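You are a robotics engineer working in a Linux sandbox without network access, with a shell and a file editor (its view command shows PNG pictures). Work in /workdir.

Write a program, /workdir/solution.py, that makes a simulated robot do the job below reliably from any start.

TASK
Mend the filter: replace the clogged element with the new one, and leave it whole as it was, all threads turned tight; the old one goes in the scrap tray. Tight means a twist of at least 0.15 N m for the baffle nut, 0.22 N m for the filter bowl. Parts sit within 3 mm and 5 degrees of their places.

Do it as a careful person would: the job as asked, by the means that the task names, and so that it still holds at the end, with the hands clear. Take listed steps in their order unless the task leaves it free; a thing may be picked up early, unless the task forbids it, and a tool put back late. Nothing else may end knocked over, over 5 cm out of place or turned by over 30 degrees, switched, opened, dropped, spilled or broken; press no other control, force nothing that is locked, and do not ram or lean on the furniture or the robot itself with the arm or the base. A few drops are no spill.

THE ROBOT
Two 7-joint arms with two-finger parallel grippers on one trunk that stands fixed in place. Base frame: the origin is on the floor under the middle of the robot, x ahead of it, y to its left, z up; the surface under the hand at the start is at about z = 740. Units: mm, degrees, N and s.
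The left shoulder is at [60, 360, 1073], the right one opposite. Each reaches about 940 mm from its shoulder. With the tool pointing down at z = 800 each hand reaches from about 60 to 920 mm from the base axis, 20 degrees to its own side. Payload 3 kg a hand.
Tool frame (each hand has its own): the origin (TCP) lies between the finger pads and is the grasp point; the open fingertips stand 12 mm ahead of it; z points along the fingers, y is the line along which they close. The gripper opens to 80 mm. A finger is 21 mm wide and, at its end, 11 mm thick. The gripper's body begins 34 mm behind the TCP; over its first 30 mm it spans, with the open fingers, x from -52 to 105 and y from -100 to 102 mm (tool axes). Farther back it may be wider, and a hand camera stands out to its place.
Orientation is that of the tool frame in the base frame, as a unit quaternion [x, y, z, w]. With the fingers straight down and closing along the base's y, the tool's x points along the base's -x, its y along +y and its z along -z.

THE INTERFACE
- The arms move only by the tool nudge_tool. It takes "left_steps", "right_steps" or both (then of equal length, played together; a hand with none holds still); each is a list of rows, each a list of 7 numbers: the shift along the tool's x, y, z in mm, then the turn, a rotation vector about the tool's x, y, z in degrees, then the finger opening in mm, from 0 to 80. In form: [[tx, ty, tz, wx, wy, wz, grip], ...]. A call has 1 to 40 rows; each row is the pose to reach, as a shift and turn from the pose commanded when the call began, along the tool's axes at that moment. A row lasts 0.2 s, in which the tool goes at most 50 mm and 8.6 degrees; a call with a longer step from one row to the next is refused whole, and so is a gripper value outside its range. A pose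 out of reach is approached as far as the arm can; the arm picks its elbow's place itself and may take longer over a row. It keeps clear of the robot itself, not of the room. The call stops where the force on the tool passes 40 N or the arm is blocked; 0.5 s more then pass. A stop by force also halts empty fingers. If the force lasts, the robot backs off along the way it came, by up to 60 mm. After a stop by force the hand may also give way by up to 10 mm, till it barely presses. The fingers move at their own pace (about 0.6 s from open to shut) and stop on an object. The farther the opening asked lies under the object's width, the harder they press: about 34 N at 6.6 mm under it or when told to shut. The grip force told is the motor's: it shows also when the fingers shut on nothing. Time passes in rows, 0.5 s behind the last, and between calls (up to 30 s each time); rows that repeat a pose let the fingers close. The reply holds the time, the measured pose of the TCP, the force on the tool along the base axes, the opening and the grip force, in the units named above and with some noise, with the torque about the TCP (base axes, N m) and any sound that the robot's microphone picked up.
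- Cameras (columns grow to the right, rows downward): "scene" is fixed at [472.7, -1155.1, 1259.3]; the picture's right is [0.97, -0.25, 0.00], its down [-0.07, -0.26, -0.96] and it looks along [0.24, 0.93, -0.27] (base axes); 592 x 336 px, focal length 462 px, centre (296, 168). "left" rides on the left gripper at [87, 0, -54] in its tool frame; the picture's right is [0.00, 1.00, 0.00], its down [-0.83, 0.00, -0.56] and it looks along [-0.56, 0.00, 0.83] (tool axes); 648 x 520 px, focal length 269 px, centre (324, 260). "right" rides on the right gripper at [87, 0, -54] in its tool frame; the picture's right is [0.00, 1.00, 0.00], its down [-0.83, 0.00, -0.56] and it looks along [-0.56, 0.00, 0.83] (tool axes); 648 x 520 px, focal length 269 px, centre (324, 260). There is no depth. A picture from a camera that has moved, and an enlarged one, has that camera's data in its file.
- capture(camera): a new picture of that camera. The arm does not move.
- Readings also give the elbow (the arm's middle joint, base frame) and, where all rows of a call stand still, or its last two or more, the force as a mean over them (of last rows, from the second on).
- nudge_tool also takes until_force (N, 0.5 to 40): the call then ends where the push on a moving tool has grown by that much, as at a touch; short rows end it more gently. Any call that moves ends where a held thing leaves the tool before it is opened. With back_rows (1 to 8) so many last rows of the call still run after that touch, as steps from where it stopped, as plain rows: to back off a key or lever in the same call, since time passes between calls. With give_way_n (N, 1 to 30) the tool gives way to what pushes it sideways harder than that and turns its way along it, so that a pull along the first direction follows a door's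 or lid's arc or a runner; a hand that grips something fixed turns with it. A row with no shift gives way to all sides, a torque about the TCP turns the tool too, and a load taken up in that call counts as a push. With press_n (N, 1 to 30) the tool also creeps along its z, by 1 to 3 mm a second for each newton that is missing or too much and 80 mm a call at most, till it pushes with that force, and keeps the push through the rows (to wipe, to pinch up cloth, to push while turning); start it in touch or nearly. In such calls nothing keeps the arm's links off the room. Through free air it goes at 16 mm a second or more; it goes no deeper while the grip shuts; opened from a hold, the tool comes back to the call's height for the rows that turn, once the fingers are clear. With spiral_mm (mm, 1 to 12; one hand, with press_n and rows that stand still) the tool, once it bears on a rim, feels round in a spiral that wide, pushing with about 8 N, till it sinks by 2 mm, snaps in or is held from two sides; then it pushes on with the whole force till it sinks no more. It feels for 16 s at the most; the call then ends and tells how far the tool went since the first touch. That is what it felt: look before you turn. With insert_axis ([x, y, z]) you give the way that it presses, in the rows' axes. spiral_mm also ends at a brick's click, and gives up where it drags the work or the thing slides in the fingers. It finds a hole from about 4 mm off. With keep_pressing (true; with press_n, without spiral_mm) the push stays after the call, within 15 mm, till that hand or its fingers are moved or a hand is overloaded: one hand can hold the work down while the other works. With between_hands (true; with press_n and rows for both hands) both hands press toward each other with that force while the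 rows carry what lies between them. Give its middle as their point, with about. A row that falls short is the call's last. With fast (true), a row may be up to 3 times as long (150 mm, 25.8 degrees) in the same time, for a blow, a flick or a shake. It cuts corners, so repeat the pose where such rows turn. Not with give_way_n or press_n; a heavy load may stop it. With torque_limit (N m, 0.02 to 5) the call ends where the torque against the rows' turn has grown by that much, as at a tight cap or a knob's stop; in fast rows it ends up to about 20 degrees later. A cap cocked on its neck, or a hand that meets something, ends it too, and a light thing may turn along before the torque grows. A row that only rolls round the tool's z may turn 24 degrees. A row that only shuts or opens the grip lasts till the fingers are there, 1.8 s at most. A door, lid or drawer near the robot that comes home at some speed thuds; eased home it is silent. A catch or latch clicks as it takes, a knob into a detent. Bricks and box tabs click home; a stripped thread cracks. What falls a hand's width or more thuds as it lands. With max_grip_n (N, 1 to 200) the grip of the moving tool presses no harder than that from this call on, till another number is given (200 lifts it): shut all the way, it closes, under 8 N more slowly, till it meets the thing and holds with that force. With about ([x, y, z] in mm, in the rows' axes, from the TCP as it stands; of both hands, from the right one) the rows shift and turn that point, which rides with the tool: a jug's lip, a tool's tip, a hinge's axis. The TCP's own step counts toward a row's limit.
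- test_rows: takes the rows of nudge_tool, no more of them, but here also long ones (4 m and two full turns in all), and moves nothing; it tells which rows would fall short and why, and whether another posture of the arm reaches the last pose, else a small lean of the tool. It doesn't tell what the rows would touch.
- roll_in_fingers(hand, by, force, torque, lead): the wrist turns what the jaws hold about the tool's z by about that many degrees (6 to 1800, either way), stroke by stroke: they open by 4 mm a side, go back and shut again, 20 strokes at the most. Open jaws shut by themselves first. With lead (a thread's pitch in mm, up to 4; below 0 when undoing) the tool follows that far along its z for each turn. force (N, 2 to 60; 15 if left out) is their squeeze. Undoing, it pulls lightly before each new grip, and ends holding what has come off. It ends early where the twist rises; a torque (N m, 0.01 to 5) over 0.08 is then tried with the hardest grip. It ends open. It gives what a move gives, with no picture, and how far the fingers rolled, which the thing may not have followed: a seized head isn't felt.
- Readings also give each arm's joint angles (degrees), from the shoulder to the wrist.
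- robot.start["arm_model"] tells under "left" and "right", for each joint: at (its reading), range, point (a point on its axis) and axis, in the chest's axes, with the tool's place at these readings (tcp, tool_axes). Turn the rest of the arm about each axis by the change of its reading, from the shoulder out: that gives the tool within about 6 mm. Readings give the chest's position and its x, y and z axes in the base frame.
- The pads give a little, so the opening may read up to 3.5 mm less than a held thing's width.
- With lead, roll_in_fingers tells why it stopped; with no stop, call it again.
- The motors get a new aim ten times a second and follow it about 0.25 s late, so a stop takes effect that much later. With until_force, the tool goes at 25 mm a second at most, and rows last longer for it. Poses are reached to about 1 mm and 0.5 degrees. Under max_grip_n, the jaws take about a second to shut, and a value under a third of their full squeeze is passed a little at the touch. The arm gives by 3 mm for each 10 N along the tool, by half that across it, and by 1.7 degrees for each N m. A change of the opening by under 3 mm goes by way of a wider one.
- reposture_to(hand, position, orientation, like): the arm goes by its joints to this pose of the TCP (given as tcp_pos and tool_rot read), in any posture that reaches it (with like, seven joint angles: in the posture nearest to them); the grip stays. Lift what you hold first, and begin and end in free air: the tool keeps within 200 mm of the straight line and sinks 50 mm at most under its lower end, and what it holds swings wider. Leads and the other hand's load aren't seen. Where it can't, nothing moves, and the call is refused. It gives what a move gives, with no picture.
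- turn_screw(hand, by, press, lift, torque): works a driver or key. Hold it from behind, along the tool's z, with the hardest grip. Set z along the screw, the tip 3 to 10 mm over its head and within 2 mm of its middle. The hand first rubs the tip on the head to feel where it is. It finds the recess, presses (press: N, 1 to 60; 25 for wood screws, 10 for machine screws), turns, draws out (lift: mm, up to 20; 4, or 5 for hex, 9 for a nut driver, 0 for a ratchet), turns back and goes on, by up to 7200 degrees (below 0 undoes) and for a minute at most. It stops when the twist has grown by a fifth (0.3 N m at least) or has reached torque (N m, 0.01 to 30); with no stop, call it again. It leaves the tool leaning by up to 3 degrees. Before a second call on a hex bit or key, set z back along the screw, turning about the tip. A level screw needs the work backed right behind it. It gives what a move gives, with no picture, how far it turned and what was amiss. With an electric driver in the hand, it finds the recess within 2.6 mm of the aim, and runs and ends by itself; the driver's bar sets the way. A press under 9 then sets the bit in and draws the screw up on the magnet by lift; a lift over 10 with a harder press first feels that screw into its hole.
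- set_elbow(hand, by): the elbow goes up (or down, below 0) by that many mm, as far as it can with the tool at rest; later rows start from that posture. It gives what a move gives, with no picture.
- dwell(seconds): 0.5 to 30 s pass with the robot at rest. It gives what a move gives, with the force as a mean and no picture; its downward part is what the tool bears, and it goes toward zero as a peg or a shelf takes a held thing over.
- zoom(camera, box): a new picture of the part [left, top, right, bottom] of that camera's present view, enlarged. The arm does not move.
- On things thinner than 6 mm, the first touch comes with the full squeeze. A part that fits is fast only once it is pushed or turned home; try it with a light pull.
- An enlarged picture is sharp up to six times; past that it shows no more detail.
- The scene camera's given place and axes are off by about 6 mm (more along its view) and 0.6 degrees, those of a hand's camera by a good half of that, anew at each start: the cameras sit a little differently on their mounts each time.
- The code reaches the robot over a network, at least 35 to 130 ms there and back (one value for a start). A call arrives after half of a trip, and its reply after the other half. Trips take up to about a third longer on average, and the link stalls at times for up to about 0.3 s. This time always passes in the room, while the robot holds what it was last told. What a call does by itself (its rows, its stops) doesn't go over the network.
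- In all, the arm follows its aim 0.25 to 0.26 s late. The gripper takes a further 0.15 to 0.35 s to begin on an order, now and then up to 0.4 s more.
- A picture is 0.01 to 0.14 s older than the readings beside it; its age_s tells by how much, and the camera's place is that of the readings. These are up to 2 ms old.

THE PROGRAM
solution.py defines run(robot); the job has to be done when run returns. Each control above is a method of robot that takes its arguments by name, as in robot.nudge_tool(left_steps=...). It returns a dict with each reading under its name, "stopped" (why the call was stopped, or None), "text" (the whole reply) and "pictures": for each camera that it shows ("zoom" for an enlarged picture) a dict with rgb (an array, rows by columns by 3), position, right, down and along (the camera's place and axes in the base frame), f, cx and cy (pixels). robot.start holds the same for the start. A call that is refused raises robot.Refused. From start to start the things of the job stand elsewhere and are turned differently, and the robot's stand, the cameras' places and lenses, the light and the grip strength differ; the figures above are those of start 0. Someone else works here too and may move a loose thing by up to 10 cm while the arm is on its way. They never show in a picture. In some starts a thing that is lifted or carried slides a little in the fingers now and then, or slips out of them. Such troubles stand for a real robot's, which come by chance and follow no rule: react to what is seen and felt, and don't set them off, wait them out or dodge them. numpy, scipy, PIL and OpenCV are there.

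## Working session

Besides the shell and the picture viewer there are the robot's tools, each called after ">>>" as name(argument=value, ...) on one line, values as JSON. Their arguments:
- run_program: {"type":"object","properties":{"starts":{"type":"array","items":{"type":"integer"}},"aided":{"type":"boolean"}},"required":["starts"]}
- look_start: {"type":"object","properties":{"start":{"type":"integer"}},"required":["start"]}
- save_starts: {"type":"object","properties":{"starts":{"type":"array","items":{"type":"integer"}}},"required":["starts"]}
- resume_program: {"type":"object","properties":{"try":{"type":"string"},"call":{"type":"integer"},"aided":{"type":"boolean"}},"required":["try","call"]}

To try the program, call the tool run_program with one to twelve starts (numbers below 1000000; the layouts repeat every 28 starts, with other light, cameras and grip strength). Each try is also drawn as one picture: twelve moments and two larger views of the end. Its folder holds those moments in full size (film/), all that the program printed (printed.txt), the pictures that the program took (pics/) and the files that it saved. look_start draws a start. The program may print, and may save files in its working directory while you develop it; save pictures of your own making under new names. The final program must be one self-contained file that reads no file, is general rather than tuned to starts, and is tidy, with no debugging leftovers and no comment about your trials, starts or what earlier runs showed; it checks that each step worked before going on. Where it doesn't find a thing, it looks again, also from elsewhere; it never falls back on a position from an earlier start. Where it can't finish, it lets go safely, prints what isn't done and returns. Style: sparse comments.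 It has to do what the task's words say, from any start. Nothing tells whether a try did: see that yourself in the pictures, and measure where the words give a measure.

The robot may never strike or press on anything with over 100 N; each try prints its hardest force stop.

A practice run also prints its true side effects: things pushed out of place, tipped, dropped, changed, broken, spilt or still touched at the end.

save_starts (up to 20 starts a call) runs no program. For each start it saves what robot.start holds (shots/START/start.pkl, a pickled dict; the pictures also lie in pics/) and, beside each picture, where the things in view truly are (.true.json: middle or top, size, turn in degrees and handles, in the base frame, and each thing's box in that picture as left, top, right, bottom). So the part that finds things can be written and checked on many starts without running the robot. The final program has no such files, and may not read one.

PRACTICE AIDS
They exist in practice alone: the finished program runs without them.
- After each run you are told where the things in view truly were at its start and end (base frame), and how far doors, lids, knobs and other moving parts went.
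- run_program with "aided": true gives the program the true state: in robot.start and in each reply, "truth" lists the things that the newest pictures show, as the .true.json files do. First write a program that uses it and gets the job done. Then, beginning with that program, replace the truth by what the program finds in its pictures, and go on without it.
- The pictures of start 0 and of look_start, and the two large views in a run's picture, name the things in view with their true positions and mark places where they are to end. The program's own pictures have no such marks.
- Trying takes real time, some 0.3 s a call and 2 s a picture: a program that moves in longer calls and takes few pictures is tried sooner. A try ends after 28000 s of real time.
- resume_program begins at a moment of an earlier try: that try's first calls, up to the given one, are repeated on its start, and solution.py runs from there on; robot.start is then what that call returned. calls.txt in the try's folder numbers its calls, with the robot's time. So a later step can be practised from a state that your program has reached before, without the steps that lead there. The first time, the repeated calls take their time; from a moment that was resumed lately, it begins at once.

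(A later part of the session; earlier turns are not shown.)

View /tmp/guard_7011.png

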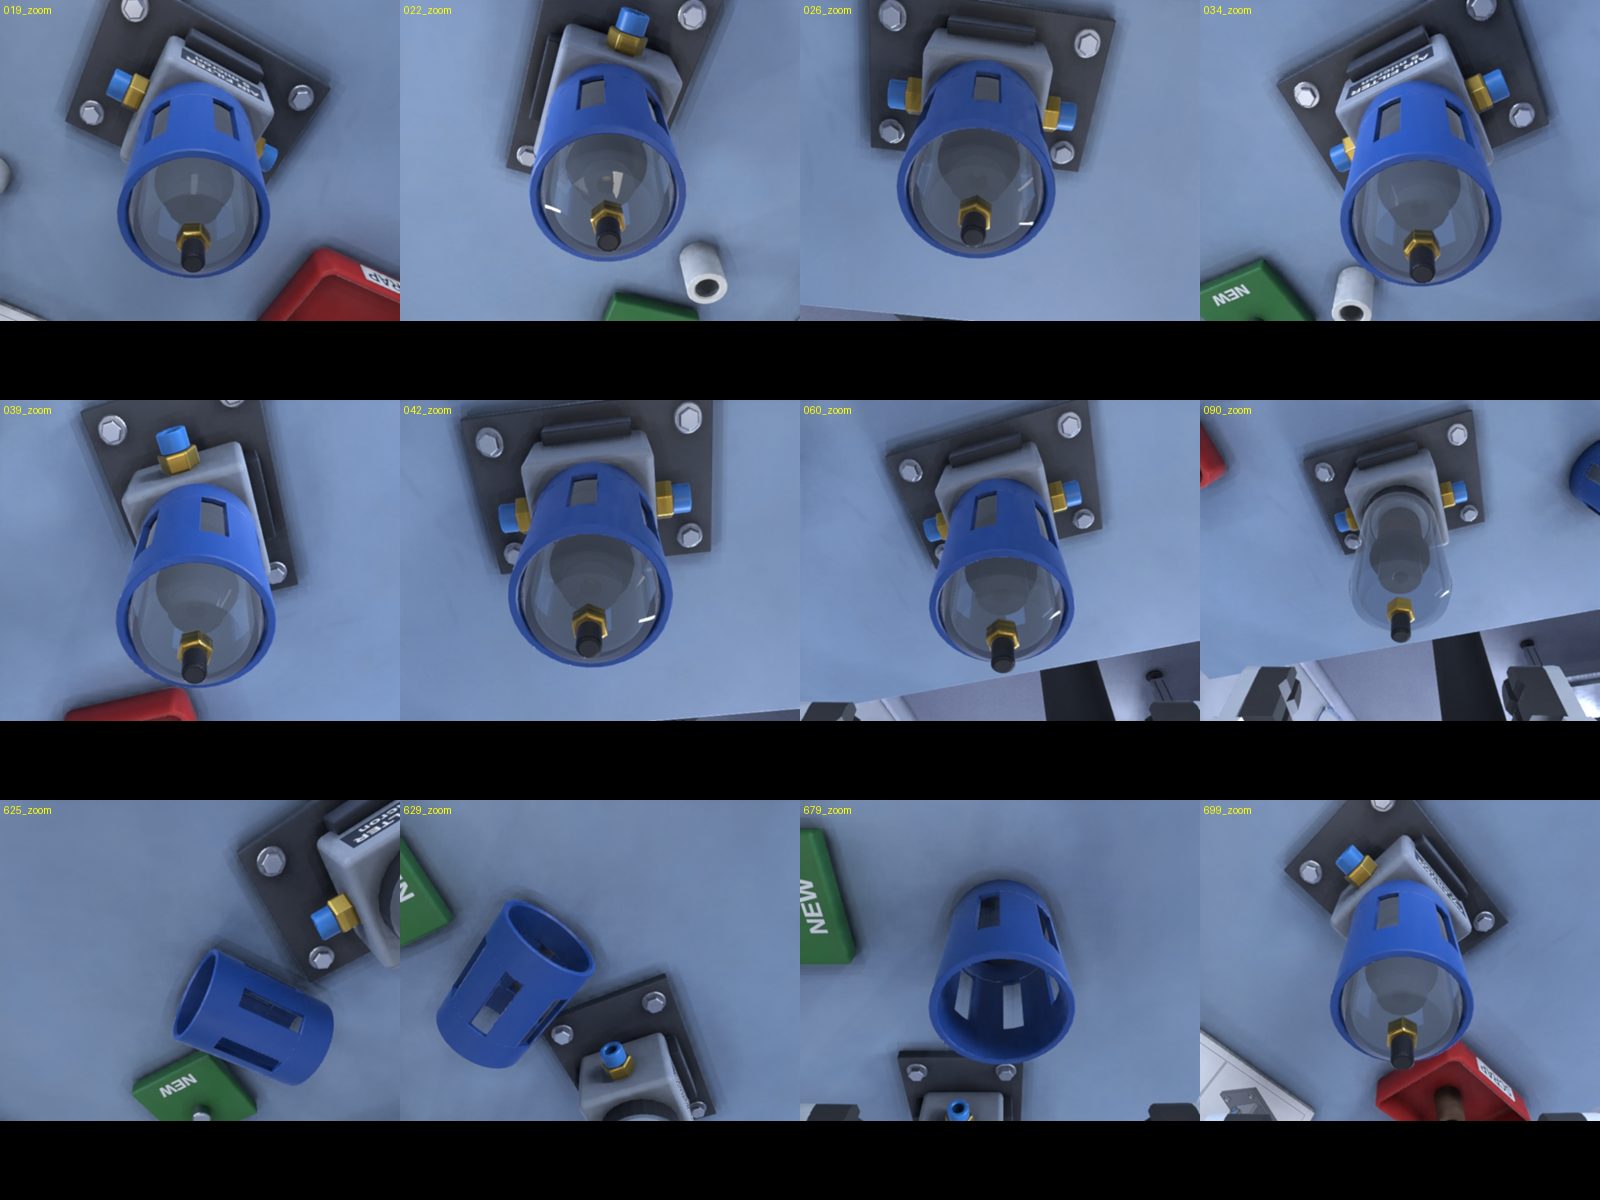

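>>> run_program(starts=[7013,7014,7015,7016,7017,7018,7019,7020,7021,7022,7023,7024], aided=false)

```text
start 7013: the program ran to its end; ended at 1407 s after 640 calls; force stops 0; side effects: none; picture: runs/053_start7013/film.png
truly, at the start (base frame, mm): new element middle [652.0, -104.0, 752.0], turned 80.0 degrees; baffle nut middle [730.0, -90.0, 852.0], turned -90.0 degrees; filter bowl middle [730.0, -90.0, 847.0], turned -90.0 degrees; bowl guard middle [730.0, -90.0, 834.0], turned -90.0 degrees; clogged element middle [730.0, -90.0, 824.0], turned -90.0 degrees; flt scrap top [830.0, 100.0, 744.0], turned -90.0 degrees; front cap middle [689.0, -485.0, 766.0], turned -90.0 degrees
truly, at the end (base frame, mm): new element middle [730.0, -89.0, 824.0], turned -128.0 degrees; baffle nut middle [730.0, -90.0, 852.0], turned -127.0 degrees; filter bowl middle [730.0, -90.0, 848.0], turned -73.0 degrees; bowl guard middle [730.0, -90.0, 834.0], turned -89.0 degrees; clogged element middle [828.0, 100.0, 762.0], turned -90.0 degrees; flt scrap top [830.0, 100.0, 744.0], turned -90.0 degrees; front cap middle [689.0, -485.0, 766.0], turned -90.0 degrees; buffer ring middle [695.0, -555.0, 766.0], turned 0.0 degrees; black barrel middle [802.0, -473.0, 809.0], turned 0.0 degrees; barrel board middle [740.0, -510.0, 752.0], turned -90.0 degrees
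Done: find the filter and the new element.
Done: take off the bowl guard.
Done: take off the filter bowl.
Done: take off the baffle nut.
Done: put the clogged element in the scrap tray.
Done: fit the new element.
The baffle nut is tightened to 0.22 N m.
Done: fit the baffle nut.
The filter bowl is tightened to 0.35 N m.
Done: fit the filter bowl.
Done: fit the bowl guard.
Done: see that the clogged element is still in the tray.

start 7014: the program ran to its end; ended at 1330 s after 604 calls; force stops 0; side effects: none; picture: runs/053_start7014/film.png
truly, at the start (base frame, mm): new element middle [815.0, -52.0, 758.0], turned -150.0 degrees; baffle nut middle [730.0, 10.0, 852.0], turned -90.0 degrees; filter bowl middle [730.0, 10.0, 847.0], turned -90.0 degrees; bowl guard middle [730.0, 10.0, 834.0], turned -90.0 degrees; clogged element middle [730.0, 10.0, 824.0], turned -90.0 degrees; flt scrap top [830.0, 200.0, 744.0], turned -90.0 degrees; front cap middle [689.0, -385.0, 766.0], turned -90.0 degrees; black barrel middle [802.0, -373.0, 809.0], turned 0.0 degrees; scrap tray middle [830.0, 200.0, 755.0], turned -90.0 degrees; spares block middle [820.0, -170.0, 751.0], turned -90.0 degrees; buffer ring middle [695.0, -455.0, 766.0], turned 0.0 degrees; barrel board middle [740.0, -410.0, 752.0], turned -90.0 degrees; piston rod middle [802.0, -452.0, 843.0], turned 0.0 degrees
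truly, at the end (base frame, mm): new element middle [730.0, 10.0, 824.0], turned -150.0 degrees; baffle nut middle [730.0, 10.0, 852.0], turned -115.0 degrees; filter bowl middle [730.0, 10.0, 848.0], turned -103.0 degrees; bowl guard middle [730.0, 10.0, 834.0], turned -92.0 degrees; clogged element middle [835.0, 199.0, 762.0], turned -90.0 degrees; flt scrap top [830.0, 200.0, 744.0], turned -90.0 degrees; front cap middle [689.0, -385.0, 766.0], turned -90.0 degrees; buffer ring middle [695.0, -455.0, 766.0], turned 0.0 degrees; black barrel middle [802.0, -373.0, 809.0], turned 0.0 degrees; barrel board middle [740.0, -410.0, 752.0], turned -90.0 degrees; rear cap middle [693.0, -580.0, 837.0], turned -90.0 degrees; piston rod middle [802.0, -452.0, 843.0], turned 0.0 degrees
Done: find the filter and the new element.
Done: take off the bowl guard.
Done: take off the filter bowl.
Done: take off the baffle nut.
Done: put the clogged element in the scrap tray.
Done: fit the new element.
The baffle nut is tightened to 0.20 N m.
Done: fit the baffle nut.
The filter bowl is tightened to 0.34 N m.
Done: fit the filter bowl.
Done: fit the bowl guard.
Done: see that the clogged element is still in the tray.

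start 7015: the program ran to its end; ended at 1489 s after 743 calls; force stops 0; side effects: none; picture: runs/053_start7015/film.png
truly, at the start (base frame, mm): new element middle [734.0, -142.0, 758.0], turned 5.0 degrees; baffle nut middle [730.0, 10.0, 852.0], turned -90.0 degrees; filter bowl middle [730.0, 10.0, 847.0], turned -90.0 degrees; bowl guard middle [730.0, 10.0, 834.0], turned -90.0 degrees; clogged element middle [730.0, 10.0, 824.0], turned -90.0 degrees; flt scrap top [830.0, 200.0, 744.0], turned -90.0 degrees; black barrel middle [802.0, -373.0, 809.0], turned 0.0 degrees; front cap middle [689.0, -385.0, 766.0], turned -90.0 degrees; piston rod middle [802.0, -452.0, 843.0], turned 0.0 degrees; buffer ring middle [695.0, -455.0, 766.0], turned 0.0 degrees; scrap tray middle [830.0, 200.0, 755.0], turned -90.0 degrees; barrel board middle [740.0, -410.0, 752.0], turned -90.0 degrees
truly, at the end (base frame, mm): new element middle [730.0, 11.0, 824.0], turned 6.0 degrees; baffle nut middle [730.0, 10.0, 852.0], turned -118.0 degrees; filter bowl middle [730.0, 10.0, 848.0], turned -97.0 degrees; bowl guard middle [730.0, 10.0, 834.0], turned -90.0 degrees; clogged element middle [832.0, 200.0, 762.0], turned -105.0 degrees; flt scrap top [830.0, 200.0, 744.0], turned -90.0 degrees; front cap middle [689.0, -385.0, 766.0], turned -90.0 degrees; buffer ring middle [695.0, -455.0, 766.0], turned 0.0 degrees; black barrel middle [802.0, -373.0, 809.0], turned 0.0 degrees; barrel board middle [740.0, -410.0, 752.0], turned -90.0 degrees; rear cap middle [693.0, -580.0, 837.0], turned -90.0 degrees; piston rod middle [802.0, -452.0, 843.0], turned 0.0 degrees
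Done: find the filter and the new element.
Done: take off the bowl guard.
Done: take off the filter bowl.
Done: take off the baffle nut.
Done: put the clogged element in the scrap tray.
Done: fit the new element.
The baffle nut is tightened to 0.21 N m.
Done: fit the baffle nut.
Trouble on the way to fit the filter bowl: the filter bowl slipped from the fingers.
The filter bowl is tightened to 0.27 N m.
Done: fit the filter bowl.
Done: fit the bowl guard.
Done: see that the clogged element is still in the tray.

start 7016: the program ran to its end; ended at 1338 s after 586 calls; force stops 0; side effects: none; picture: runs/053_start7016/film.png
truly, at the start (base frame, mm): new element middle [651.0, -177.0, 752.0], turned -111.0 degrees; baffle nut middle [730.0, -40.0, 852.0], turned -90.0 degrees; filter bowl middle [730.0, -40.0, 847.0], turned -90.0 degrees; bowl guard middle [730.0, -40.0, 834.0], turned -90.0 degrees; clogged element middle [730.0, -40.0, 824.0], turned -90.0 degrees; flt scrap top [830.0, 150.0, 744.0], turned -90.0 degrees; scrap tray middle [830.0, 150.0, 755.0], turned -90.0 degrees; front cap middle [689.0, -435.0, 766.0], turned -90.0 degrees; spares block middle [722.0, -194.0, 751.0], turned -116.0 degrees; buffer ring middle [695.0, -505.0, 766.0], turned 0.0 degrees; black barrel middle [802.0, -423.0, 809.0], turned 0.0 degrees
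truly, at the end (base frame, mm): new element middle [731.0, -39.0, 824.0], turned 142.0 degrees; baffle nut middle [730.0, -40.0, 852.0], turned -114.0 degrees; filter bowl middle [730.0, -40.0, 848.0], turned -104.0 degrees; bowl guard middle [730.0, -40.0, 834.0], turned -92.0 degrees; clogged element middle [834.0, 148.0, 762.0], turned -89.0 degrees; flt scrap top [830.0, 150.0, 744.0], turned -90.0 degrees; front cap middle [689.0, -435.0, 766.0], turned -90.0 degrees; buffer ring middle [695.0, -505.0, 766.0], turned 0.0 degrees; black barrel middle [802.0, -423.0, 809.0], turned 0.0 degrees; barrel board middle [740.0, -460.0, 752.0], turned -90.0 degrees
Done: find the filter and the new element.
Done: take off the bowl guard.
Done: take off the filter bowl.
Done: take off the baffle nut.
Done: put the clogged element in the scrap tray.
Done: fit the new element.
The baffle nut is tightened to 0.21 N m.
Done: fit the baffle nut.
The filter bowl is tightened to 0.29 N m.
Done: fit the filter bowl.
Done: fit the bowl guard.
Done: see that the clogged element is still in the tray.

start 7017: the program ran to its end; ended at 1406 s after 624 calls; force stops 0; side effects: none; picture: runs/053_start7017/film.png
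truly, at the start (base frame, mm): new element middle [784.0, -246.0, 758.0], turned -23.0 degrees; baffle nut middle [730.0, 10.0, 852.0], turned -90.0 degrees; filter bowl middle [730.0, 10.0, 847.0], turned -90.0 degrees; bowl guard middle [730.0, 10.0, 834.0], turned -90.0 degrees; clogged element middle [730.0, 10.0, 824.0], turned -90.0 degrees; flt scrap top [869.0, -66.0, 744.0], turned 5.0 degrees; front cap middle [689.0, -385.0, 766.0], turned -90.0 degrees; buffer ring middle [695.0, -455.0, 766.0], turned 0.0 degrees
truly, at the end (base frame, mm): new element middle [730.0, 9.0, 824.0], turned -23.0 degrees; baffle nut middle [730.0, 10.0, 852.0], turned -117.0 degrees; filter bowl middle [730.0, 10.0, 848.0], turned -83.0 degrees; bowl guard middle [730.0, 10.0, 834.0], turned -91.0 degrees; clogged element middle [872.0, -66.0, 762.0], turned -45.0 degrees; flt scrap top [869.0, -66.0, 744.0], turned 5.0 degrees; front cap middle [689.0, -385.0, 766.0], turned -90.0 degrees; buffer ring middle [695.0, -455.0, 766.0], turned 0.0 degrees; black barrel middle [802.0, -373.0, 809.0], turned 0.0 degrees; barrel board middle [740.0, -410.0, 752.0], turned -90.0 degrees; rear cap middle [693.0, -580.0, 837.0], turned -90.0 degrees; piston rod middle [802.0, -452.0, 843.0], turned 0.0 degrees
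Done: find the filter and the new element.
Done: take off the bowl guard.
Done: take off the filter bowl.
Done: take off the baffle nut.
Done: put the clogged element in the scrap tray.
Trouble on the way to fit the new element: the new element is not where it was.
Done: fit the new element.
The baffle nut is tightened to 0.25 N m.
Done: fit the baffle nut.
The filter bowl is tightened to 0.31 N m.
Done: fit the filter bowl.
Done: fit the bowl guard.
Done: see that the clogged element is still in the tray.

start 7018: the program ran to its end; ended at 1394 s after 610 calls; force stops 0; side effects: none; picture: runs/053_start7018/film.png
truly, at the start (base frame, mm): new element middle [803.0, -263.0, 758.0], turned 34.0 degrees; baffle nut middle [730.0, 10.0, 852.0], turned -90.0 degrees; filter bowl middle [730.0, 10.0, 847.0], turned -90.0 degrees; bowl guard middle [730.0, 10.0, 834.0], turned -90.0 degrees; clogged element middle [730.0, 10.0, 824.0], turned -90.0 degrees; flt scrap top [830.0, 200.0, 744.0], turned -90.0 degrees; front cap middle [689.0, -385.0, 766.0], turned -90.0 degrees; black barrel middle [802.0, -373.0, 809.0], turned 0.0 degrees; buffer ring middle [695.0, -455.0, 766.0], turned 0.0 degrees; barrel board middle [740.0, -410.0, 752.0], turned -90.0 degrees; piston rod middle [802.0, -452.0, 843.0], turned 0.0 degrees; spares block middle [820.0, -170.0, 751.0], turned -90.0 degrees; rear cap middle [693.0, -580.0, 837.0], turned -90.0 degrees; scrap tray middle [830.0, 200.0, 755.0], turned -90.0 degrees
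truly, at the end (base frame, mm): new element middle [730.0, 11.0, 824.0], turned 100.0 degrees; baffle nut middle [730.0, 10.0, 852.0], turned -113.0 degrees; filter bowl middle [730.0, 10.0, 848.0], turned -68.0 degrees; bowl guard middle [730.0, 10.0, 834.0], turned -91.0 degrees; clogged element middle [832.0, 200.0, 762.0], turned -83.0 degrees; flt scrap top [830.0, 200.0, 744.0], turned -90.0 degrees; front cap middle [689.0, -385.0, 766.0], turned -90.0 degrees; buffer ring middle [695.0, -455.0, 766.0], turned 0.0 degrees; black barrel middle [802.0, -373.0, 809.0], turned 0.0 degrees; barrel board middle [740.0, -410.0, 752.0], turned -90.0 degrees; rear cap middle [693.0, -580.0, 837.0], turned -90.0 degrees; piston rod middle [802.0, -452.0, 843.0], turned 0.0 degrees
Done: find the filter and the new element.
Done: take off the bowl guard.
Done: take off the filter bowl.
Done: take off the baffle nut.
Done: put the clogged element in the scrap tray.
Done: fit the new element.
The baffle nut is tightened to 0.23 N m.
Done: fit the baffle nut.
The filter bowl is tightened to 0.30 N m.
Done: fit the filter bowl.
Done: fit the bowl guard.
Done: see that the clogged element is still in the tray.

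start 7019: the program ran to its end; ended at 1310 s after 579 calls; force stops 0; side effects: none; picture: runs/053_start7019/film.png
truly, at the start (base frame, mm): new element middle [708.0, 105.0, 758.0], turned 164.0 degrees; baffle nut middle [730.0, 10.0, 852.0], turned -90.0 degrees; filter bowl middle [730.0, 10.0, 847.0], turned -90.0 degrees; bowl guard middle [730.0, 10.0, 834.0], turned -90.0 degrees; clogged element middle [730.0, 10.0, 824.0], turned -90.0 degrees; flt scrap top [830.0, -36.0, 744.0], turned -93.0 degrees; front cap middle [689.0, -385.0, 766.0], turned -90.0 degrees; black barrel middle [802.0, -373.0, 809.0], turned 0.0 degrees; buffer ring middle [695.0, -455.0, 766.0], turned 0.0 degrees; barrel board middle [740.0, -410.0, 752.0], turned -90.0 degrees; piston rod middle [802.0, -452.0, 843.0], turned 0.0 degrees; spares block middle [820.0, -170.0, 751.0], turned -90.0 degrees; scrap tray middle [830.0, -36.0, 755.0], turned -93.0 degrees; rear cap middle [693.0, -580.0, 837.0], turned -90.0 degrees
truly, at the end (base frame, mm): new element middle [729.0, 10.0, 824.0], turned 165.0 degrees; baffle nut middle [730.0, 10.0, 852.0], turned 118.0 degrees; filter bowl middle [730.0, 10.0, 848.0], turned -102.0 degrees; bowl guard middle [730.0, 10.0, 834.0], turned -90.0 degrees; clogged element middle [841.0, -36.0, 762.0], turned 60.0 degrees; flt scrap top [831.0, -36.0, 744.0], turned -93.0 degrees; front cap middle [689.0, -385.0, 766.0], turned -90.0 degrees; buffer ring middle [695.0, -455.0, 766.0], turned 0.0 degrees; black barrel middle [802.0, -373.0, 809.0], turned 0.0 degrees; barrel board middle [740.0, -410.0, 752.0], turned -90.0 degrees; rear cap middle [693.0, -580.0, 837.0], turned -90.0 degrees; piston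 rod middle [802.0, -452.0, 843.0], turned 0.0 degrees
Done: find the filter and the new element.
Done: take off the bowl guard.
Done: take off the filter bowl.
Done: take off the baffle nut.
Done: put the clogged element in the scrap tray.
Done: fit the new element.
The baffle nut is tightened to 0.25 N m.
Done: fit the baffle nut.
The filter bowl is tightened to 0.31 N m.
Done: fit the filter bowl.
Done: fit the bowl guard.
Done: see that the clogged element is still in the tray.

start 7020: the program ran to its end; ended at 1276 s after 541 calls; force stops 0; side effects: none; picture: runs/053_start7020/film.png
truly, at the start (base frame, mm): new element middle [685.0, -62.0, 758.0], turned -23.0 degrees; baffle nut middle [730.0, -140.0, 852.0], turned -90.0 degrees; filter bowl middle [730.0, -140.0, 847.0], turned -90.0 degrees; bowl guard middle [730.0, -140.0, 834.0], turned -90.0 degrees; clogged element middle [730.0, -140.0, 824.0], turned -90.0 degrees; flt scrap top [830.0, 50.0, 744.0], turned -90.0 degrees; front cap middle [689.0, -535.0, 766.0], turned -90.0 degrees; black barrel middle [802.0, -523.0, 809.0], turned 0.0 degrees; spares block middle [820.0, -320.0, 751.0], turned -90.0 degrees; barrel board middle [740.0, -560.0, 752.0], turned -90.0 degrees; buffer ring middle [695.0, -605.0, 766.0], turned 0.0 degrees; piston rod middle [802.0, -602.0, 843.0], turned 0.0 degrees; scrap tray middle [830.0, 50.0, 755.0], turned -90.0 degrees
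truly, at the end (base frame, mm): new element middle [730.0, -140.0, 824.0], turned 1.0 degrees; baffle nut middle [730.0, -140.0, 852.0], turned -157.0 degrees; filter bowl middle [730.0, -140.0, 847.0], turned -60.0 degrees; bowl guard middle [730.0, -140.0, 834.0], turned -90.0 degrees; clogged element middle [829.0, 53.0, 762.0], turned -103.0 degrees; flt scrap top [830.0, 50.0, 744.0], turned -90.0 degrees; front cap middle [689.0, -535.0, 766.0], turned -90.0 degrees
Done: find the filter and the new element.
Done: take off the bowl guard.
Done: take off the filter bowl.
Done: take off the baffle nut.
Done: put the clogged element in the scrap tray.
Done: fit the new element.
The baffle nut is tightened to 0.22 N m.
Done: fit the baffle nut.
The filter bowl is tightened to 0.58 N m.
Done: fit the filter bowl.
Done: fit the bowl guard.
Done: see that the clogged element is still in the tray.

start 7021: the program ran to its end; ended at 1376 s after 603 calls; force stops 0; side effects: none; picture: runs/053_start7021/film.png
truly, at the start (base frame, mm): new element middle [789.0, -64.0, 758.0], turned -96.0 degrees; baffle nut middle [730.0, 10.0, 852.0], turned -90.0 degrees; filter bowl middle [730.0, 10.0, 847.0], turned -90.0 degrees; bowl guard middle [730.0, 10.0, 834.0], turned -90.0 degrees; clogged element middle [730.0, 10.0, 824.0], turned -90.0 degrees; flt scrap top [830.0, 200.0, 744.0], turned -90.0 degrees; scrap tray middle [830.0, 200.0, 755.0], turned -90.0 degrees; front cap middle [689.0, -385.0, 766.0], turned -90.0 degrees; buffer ring middle [695.0, -455.0, 766.0], turned 0.0 degrees; black barrel middle [802.0, -373.0, 809.0], turned 0.0 degrees; barrel board middle [740.0, -410.0, 752.0], turned -90.0 degrees
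truly, at the end (base frame, mm): new element middle [731.0, 9.0, 824.0], turned -95.0 degrees; baffle nut middle [730.0, 10.0, 852.0], turned -112.0 degrees; filter bowl middle [730.0, 10.0, 848.0], turned -101.0 degrees; bowl guard middle [730.0, 10.0, 834.0], turned -92.0 degrees; clogged element middle [835.0, 199.0, 762.0], turned -89.0 degrees; flt scrap top [830.0, 200.0, 744.0], turned -90.0 degrees; front cap middle [689.0, -385.0, 766.0], turned -90.0 degrees; buffer ring middle [695.0, -455.0, 766.0], turned 0.0 degrees; black barrel middle [802.0, -373.0, 809.0], turned 0.0 degrees; barrel board middle [740.0, -410.0, 752.0], turned -90.0 degrees; rear cap middle [693.0, -580.0, 837.0], turned -90.0 degrees; piston rod middle [802.0, -452.0, 843.0], turned 0.0 degrees
Done: find the filter and the new element.
Done: take off the bowl guard.
Done: take off the filter bowl.
Done: take off the baffle nut.
Done: put the clogged element in the scrap tray.
Done: fit the new element.
The baffle nut is tightened to 0.21 N m.
Done: fit the baffle nut.
The filter bowl is tightened to 0.29 N m.
Done: fit the filter bowl.
Done: fit the bowl guard.
Done: see that the clogged element is still in the tray.

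start 7022: the program ran to its end; ended at 1305 s after 597 calls; force stops 0; side effects: none; picture: runs/053_start7022/film.png
truly, at the start (base frame, mm): new element middle [802.0, -72.0, 758.0], turned 136.0 degrees; baffle nut middle [730.0, -90.0, 852.0], turned -90.0 degrees; filter bowl middle [730.0, -90.0, 847.0], turned -90.0 degrees; bowl guard middle [730.0, -90.0, 834.0], turned -90.0 degrees; clogged element middle [730.0, -90.0, 824.0], turned -90.0 degrees; flt scrap top [830.0, 100.0, 744.0], turned -90.0 degrees; front cap middle [689.0, -485.0, 766.0], turned -90.0 degrees; scrap tray middle [830.0, 100.0, 755.0], turned -90.0 degrees
truly, at the end (base frame, mm): new element middle [730.0, -90.0, 824.0], turned 141.0 degrees; baffle nut middle [730.0, -90.0, 852.0], turned -114.0 degrees; filter bowl middle [730.0, -90.0, 847.0], turned -76.0 degrees; bowl guard middle [730.0, -90.0, 834.0], turned -89.0 degrees; clogged element middle [832.0, 100.0, 762.0], turned -89.0 degrees; flt scrap top [830.0, 100.0, 744.0], turned -90.0 degrees; front cap middle [689.0, -485.0, 766.0], turned -90.0 degrees; buffer ring middle [695.0, -555.0, 766.0], turned 0.0 degrees; black barrel middle [802.0, -473.0, 809.0], turned 0.0 degrees; barrel board middle [740.0, -510.0, 752.0], turned -90.0 degrees
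Done: find the filter and the new element.
Done: take off the bowl guard.
Done: take off the filter bowl.
Done: take off the baffle nut.
Done: put the clogged element in the scrap tray.
Done: fit the new element.
The baffle nut is tightened to 0.22 N m.
Done: fit the baffle nut.
The filter bowl is tightened to 0.28 N m.
Done: fit the filter bowl.
Done: fit the bowl guard.
Done: see that the clogged element is still in the tray.

start 7023: the program ran to its end; ended at 1411 s after 640 calls; force stops 0; side effects: none; picture: runs/053_start7023/film.png
truly, at the start (base frame, mm): new element middle [802.0, -124.0, 758.0], turned 155.0 degrees; baffle nut middle [730.0, -90.0, 852.0], turned -90.0 degrees; filter bowl middle [730.0, -90.0, 847.0], turned -90.0 degrees; bowl guard middle [730.0, -90.0, 834.0], turned -90.0 degrees; clogged element middle [730.0, -90.0, 824.0], turned -90.0 degrees; flt scrap top [830.0, 100.0, 744.0], turned -90.0 degrees; scrap tray middle [830.0, 100.0, 755.0], turned -90.0 degrees; front cap middle [689.0, -485.0, 766.0], turned -90.0 degrees; black barrel middle [802.0, -473.0, 809.0], turned 0.0 degrees
truly, at the end (base frame, mm): new element middle [730.0, -89.0, 824.0], turned 154.0 degrees; baffle nut middle [730.0, -90.0, 852.0], turned -112.0 degrees; filter bowl middle [730.0, -90.0, 847.0], turned -76.0 degrees; bowl guard middle [730.0, -90.0, 834.0], turned -89.0 degrees; clogged element middle [831.0, 101.0, 762.0], turned -86.0 degrees; flt scrap top [830.0, 100.0, 744.0], turned -90.0 degrees; front cap middle [689.0, -485.0, 766.0], turned -90.0 degrees; buffer ring middle [695.0, -555.0, 766.0], turned 0.0 degrees; black barrel middle [802.0, -473.0, 809.0], turned 0.0 degrees
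Done: find the filter and the new element.
Done: take off the bowl guard.
Done: take off the filter bowl.
Done: take off the baffle nut.
Done: put the clogged element in the scrap tray.
Done: fit the new element.
Trouble on the way to fit the baffle nut: the baffle nut slipped from the fingers.
The baffle nut is tightened to 0.24 N m.
Done: fit the baffle nut.
Trouble on the way to fit the filter bowl: the filter bowl slipped from the fingers.
The filter bowl is tightened to 0.35 N m.
Done: fit the filter bowl.
Done: fit the bowl guard.
Done: see that the clogged element is still in the tray.

start 7024: the program ran to its end; ended at 1270 s after 567 calls; force stops 0; side effects: none; picture: runs/053_start7024/film.png
truly, at the start (base frame, mm): new element middle [720.0, -127.0, 758.0], turned -61.0 degrees; baffle nut middle [730.0, 10.0, 852.0], turned -90.0 degrees; filter bowl middle [730.0, 10.0, 847.0], turned -90.0 degrees; bowl guard middle [730.0, 10.0, 834.0], turned -90.0 degrees; clogged element middle [730.0, 10.0, 824.0], turned -90.0 degrees; flt scrap top [830.0, 200.0, 744.0], turned -90.0 degrees; front cap middle [689.0, -385.0, 766.0], turned -90.0 degrees
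truly, at the end (base frame, mm): new element middle [730.0, 10.0, 824.0], turned -60.0 degrees; baffle nut middle [730.0, 10.0, 852.0], turned -110.0 degrees; filter bowl middle [730.0, 10.0, 848.0], turned -99.0 degrees; bowl guard middle [730.0, 10.0, 834.0], turned -91.0 degrees; clogged element middle [832.0, 200.0, 762.0], turned -89.0 degrees; flt scrap top [830.0, 200.0, 744.0], turned -90.0 degrees; front cap middle [689.0, -385.0, 766.0], turned -90.0 degrees; buffer ring middle [695.0, -455.0, 766.0], turned 0.0 degrees; black barrel middle [802.0, -373.0, 809.0], turned 0.0 degrees; barrel board middle [740.0, -410.0, 752.0], turned -90.0 degrees; rear cap middle [693.0, -580.0, 837.0], turned -90.0 degrees; piston rod middle [802.0, -452.0, 843.0], turned 0.0 degrees
Done: find the filter and the new element.
Done: take off the bowl guard.
Done: take off the filter bowl.
Done: take off the baffle nut.
Done: put the clogged element in the scrap tray.
Done: fit the new element.
The baffle nut is tightened to 0.22 N m.
Done: fit the baffle nut.
The filter bowl is tightened to 0.31 N m.
Done: fit the filter bowl.
Done: fit the bowl guard.
Done: see that the clogged element is still in the tray.
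```

```bash
cd /workdir && cat tw.py; cat src/d_arm.py | sed -n 60,330p
```

```text
import glob,re,sys,numpy as np
N=[];B=[]
for f in sorted(sum((glob.glob(f'/workdir/runs/{a}_*/log.txt') for a in sys.argv[1:]),[])):
    e=None
    for l in open(f):
        m=re.search(r'(engaged|rolled|twists).* T\[\d+, [-\d]+, (\d+)\] t\d+ y([-\d]+)',l)
        if not m: continue
        if m[1]=='engaged': e=int(m[3])
        elif m[1]=='rolled': r=int(m[3])
        else:
            tw=eval(re.search(r'twists (\[.*?\])',l)[1]); w=lambda a:(a+180)%360-180
            (N if int(m[2])>850 else B).append((w(e-r),w(e-int(m[3])),tw[-1]-tw[0]))
for A in (N,B): print(sorted(A,key=lambda a:a[1]))
        span = (2 * part.radius + 21 * abs(np.sin(np.radians(skew)))) / np.cos(np.radians(skew))
        axis = way * tilted(pose.tilt, bearing(pose.axis) + skew)
        mid = pose.mid + (way * pose.axis - axis) * (hold - part.length / 2)
        yield Grip(Pose(mid, axis), hold, span + 18, 0.3 * abs(skew))
    if element:
        yield Grip(Pose(pose.mid, unit(np.cross(UP, pose.axis))), part.length / 2, part.length + 18, 15, endwise=True)


def grips(part, pose):
    """Each grip as it is, and for tight places with the fingertips less wide apart."""
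    for grip in roomy_grips(part, pose):
        tight = replace(grip, opening=grip.opening - 10, cost=grip.cost + 10, short=0 if part is NUT else 5)
        yield from (way for way in (grip, tight) if way.opening <= 80)


def leant(lean):
    return Rot.from_rotvec([lean[1], -lean[0], 0], degrees=True)


def yaw_and_lean(rot):
    z = rot.apply(UP)
    lean = np.degrees(np.arctan2(norm(z[:2]), -z[2])) * unit(z[:2])
    return bearing((leant(lean).inv() * rot).apply([-1, 0, 0])), lean


@dataclass
class Aim:
    """A pose of the tool: pointing down, turned by yaw (not wrapped), then leant toward base x and y."""
    p: np.ndarray
    yaw: float
    lean: np.ndarray

    @property
    def rot(self):
        return leant(self.lean) * Rot.from_euler('z', self.yaw, degrees=True) * DOWN

    def moved(self, shift):
        return replace(self, p=self.p + shift)

    def back(self, distance):
        return self.moved(self.rot.apply([0, 0, -distance]))

    def at_height(self, z):
        return self.moved(UP * (z - self.p[2]))

    def at_least(self, z):
        return self.at_height(max(z, self.p[2]))

    def angle_to(self, other):
        return abs(other.yaw - self.yaw) + norm(other.lean - self.lean)

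    def toward(self, other, t):
        return Aim(self.p + t * (other.p - self.p), self.yaw + t * (other.yaw - self.yaw),
                   self.lean + t * (other.lean - self.lean))

    def way_to(self, other, step, turn):
        n = int(np.ceil(max(norm(other.p - self.p) / step, self.angle_to(other) / turn, 1)))
        return [self.toward(other, (i + 1) / n) for i in range(n)]


class Arm:
    def __init__(self, robot, side):
        self.robot, self.side = robot, side
        self.sign = 1 if side == 'left' else -1
        self.shoulder = np.array(robot.start['chest position']) + [60, 360 * self.sign, 0]
        self.home = np.array([470.0, 370.0 * self.sign, 1080.0])
        self.camera = Camera()
        self.reply = robot.start
        self.aim = self.measured()
        self.opening = 80.0
        self.load = self.grasp = None  # the part held, and its pose in the tool's frame
        self.slipped = None
        self.stuck = False
        self.heard = ''

    def reading(self, name):
        return self.reply[f'{self.side}_{name}']

    def measured(self):
        p = np.array(self.reading('tcp_pos'), float)
        yaw, lean = yaw_and_lean(Rot.from_quat(self.reading('tool_rot')))
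        by_joint = bearing(p - self.shoulder) + self.sign * self.reading('joint angles')[6]
        return Aim(p, by_joint + wrap(yaw - by_joint), lean)

    def middle_yaw(self, p):
        """The yaw at which the last joint is in the middle of its range."""
        return bearing(p - self.shoulder) - 45 * self.sign

    def wrist(self, p, frame):
        """For tool poses: the shoulder's distance from the wrist, and the last joint's angle from its middle."""
        z = frame[..., 2]
        span = p - WRIST * z - self.shoulder
        out = unit(span - z * np.sum(span * z, axis=-1, keepdims=True))
        twist = np.degrees(np.arctan2(-np.sum(out * frame[..., 1], axis=-1), -np.sum(out * frame[..., 0], axis=-1)))
        return np.linalg.norm(span - 88 * out, axis=-1), wrap(twist + 45 * self.sign)

    def aim_of(self, p, frame):
        yaw, lean = yaw_and_lean(Rot.from_matrix(frame))
        by_joint = self.middle_yaw(p) + self.wrist(p, frame)[1]
        return Aim(p, by_joint + wrap(yaw - by_joint), lean)

    def strain(self, p, frame):
        """A cost for how near tool poses lie to the arm's limits or the other hand's home; infinite beyond them."""
        z, (stretch, joint) = frame[..., 2], self.wrist(p, frame)
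        wrist = p - WRIST * z
        outward = np.sum(z[..., :2] * unit((wrist - self.shoulder)[..., :2]), axis=-1)
        apart = np.linalg.norm(wrist[..., :2] - self.home[:2] * [1, -1], axis=-1)
        cost = (4 * ramp(stretch, 680, 708) + 3 * ramp(abs(joint), 100, 155) + 6 * ramp(outward, 0.4, 0.8)
                + 8 * ramp(apart, 300, 220))
        return np.where((stretch > 708) | (abs(joint) > 155) | (z[..., 2] > -0.55) | (apart < 220), np.inf, cost)

    def rows(self, way):
        inverse = self.aim.rot.inv()
        return {f'{self.side}_steps': [[*inverse.apply(a.p - self.aim.p).tolist(),
                                        *(inverse * a.rot).as_rotvec(degrees=True).tolist(), float(self.opening)]
                                       for a in way]}

    def can_reach(self, goal):
        way = self.aim.way_to(goal.at_least(min(self.aim.p[2], TABLE + 160)), 200, 45) + [goal]
        try:
            return 'every row is in reach' in self.robot.test_rows(**self.rows(way))
        except self.robot.Refused:
            return False

    def go(self, goal=None, opening=None, step=40.0, turn=8.0, hold=0, **options):
        """Move in a straight line. Tells whether a touch or a twist ended the move."""
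        self.opening = self.opening if opening is None else min(opening, 80.0)
        goal, misses = goal or self.aim, 0
        while misses < 3:
            way = self.aim.way_to(goal, min(step, 25) if self.load else step, turn)
            way += way[-1:] * hold
            size = int(min(40, 170 / turn)) if self.aim.angle_to(goal) > 170 else 40
            self.reply = self.robot.nudge_tool(**self.rows(way[:size]), **options)
            self.heard += str(self.reply.get('heard') or '')
            self.aim, real = way[:size][-1], self.measured()
            astray = norm(real.p - self.aim.p) > 6 or real.angle_to(self.aim) > 4
            if self.reply['stopped'] or astray or 'press_n' in options:
                self.aim = real
            elif norm(self.reading('wrist_force')) < 2.5:
                self.aim = self.aim.toward(real, 0.4)
            self.check_load()
            if 'blocked' in (self.reply['stopped'] or ''):
                self.robot.set_elbow(hand=self.side, by=100)
            if self.reply['stopped'] or 'press_n' in options:
                if options.keys() & {'until_force', 'torque_limit', 'press_n'}:
                    return True
                break
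            if len(way) <= size and not astray:
                return False
            misses += astray
        self.stuck = True
        raise Retry(f'the {self.side} arm did not arrive ({self.reply["stopped"] or "out of reach"})')

    def rise(self, height):
        """Lift the empty hand to a height, or as far as it goes."""
        if self.aim.p[2] < height - 2:
            with suppress(Retry):
                self.go(self.aim.at_height(height), step=25)

    def park(self):
        """Draw back by the joints, which also brings a stray elbow in."""
        try:
            self.reply = self.robot.reposture_to(hand=self.side, position=self.home.tolist(),
                                                 orientation=DOWN.as_quat().tolist(), like=FOLDED)
        except self.robot.Refused as refusal:
            raise Retry(f'the {self.side} arm cannot draw back ({refusal})')
        self.aim, self.stuck = self.measured(), False

    def check_load(self):
        if self.load and self.reading('grip_width') < self.load.width - 8:
            self.slipped, self.load = self.load, None
            raise Retry(f'the {self.slipped.name} slipped from the fingers')

    def shut(self, part, force, endwise=False):
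        self.go(opening=0, hold=6, max_grip_n=force)
        width = self.reading('grip_width')
        if not -4 < width - (part.length if endwise else part.width) < (14 if part is NUT else 4):
            self.go(opening=max(part.width, width) + GAPE, hold=3)
            raise Retry(f'the fingers shut to {width:.0f} mm, which is not the {part.name}')

    def take(self, part, pose, endwise):
        self.shut(part, part.squeeze, endwise)
        inverse = self.aim.rot.inv()
        self.load = part
        self.grasp = Pose(inverse.apply(pose.mid - self.aim.p) * [1, 0, 1], inverse.apply(pose.axis),
                          turn=pose.turn - self.aim.yaw)

    @property
    def pitch(self):
        return np.degrees(np.arctan2(self.grasp.axis[0], -self.grasp.axis[2]))

    def load_pose(self):
        rot, grasp = self.aim.rot, self.grasp
        return Pose(self.aim.p + rot.apply(grasp.mid), rot.apply(grasp.axis), turn=grasp.turn + self.aim.yaw)

    def load_is_down(self, height):
        """Whether the load reaches down to a height, if need be by having slid in the fingers."""
        pose = self.load_pose()
        if pose.lowest(self.load) > height:
            seen = fit([self.view(None)], self.load, pose, [6 * UP, self.aim.rot.apply([0, 1.5, 0])], rounds=12)
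            slide = pose.mid[2] - seen.mid[2]
            if seen.score > 0.18 and 2 < slide < 22:
                self.grasp.mid -= self.aim.rot.inv().apply(slide * UP)
        return self.load_pose().lowest(self.load) <= height

    def press(self, force, **options):
        self.go(hold=3, press_n=force, insert_axis=self.aim.rot.inv().apply(-UP).tolist(), **options)

    def release(self):
        part, self.load = self.load, None
        self.go(opening=max(part.width, self.reading('grip_width')) + LOOSE, hold=3)
        self.aim = self.measured()

    def roll(self, **options):
        """Turn what is between the jaws. Gives the angle, and the reason for stopping if there was one."""
        self.reply = self.robot.roll_in_fingers(hand=self.side, **options)
        self.aim = self.measured()
        self.opening = 0.0 if self.reading('gripper_force') > 3 else min(self.reading('grip_width'), 80.0)
        return abs(self.reply['fingers rolled']), self.reply['stopped'] or ''

    def twist(self, count):
        """The torque about the vertical, as a mean of so many readings."""
        return np.mean([self.robot.dwell(seconds=0.5)[f'{self.side}_wrist_torque'][2] for _ in range(count)])

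    def view(self, rows=ABOVE_FINGERS):
        return View(self.robot.capture(camera=self.side)['pictures'][self.side], self.camera, rows)

    def close_up(self, wide, point, radius):
        """An enlarged picture round a point, lit like the wide one; or a wide one, if that is washed out."""
        uv, depth = wide.project(point)
        half = np.clip(radius * wide.f / depth, 45, 165) * np.array([1.25, 1.0])
        uv = np.clip(uv, half, PICTURE - half)
        left, top, right, bottom = box = np.r_[uv - half, uv + half].astype(int).tolist()
        pic = self.robot.zoom(camera=self.side, box=box)['pictures']['zoom']
        if np.mean(pic['rgb'][..., 1] > FULL) > 0.15:
            return self.view(None)
        return View(pic, self.camera, level=np.median(wide.all_light[top:bottom, left:right]))
```

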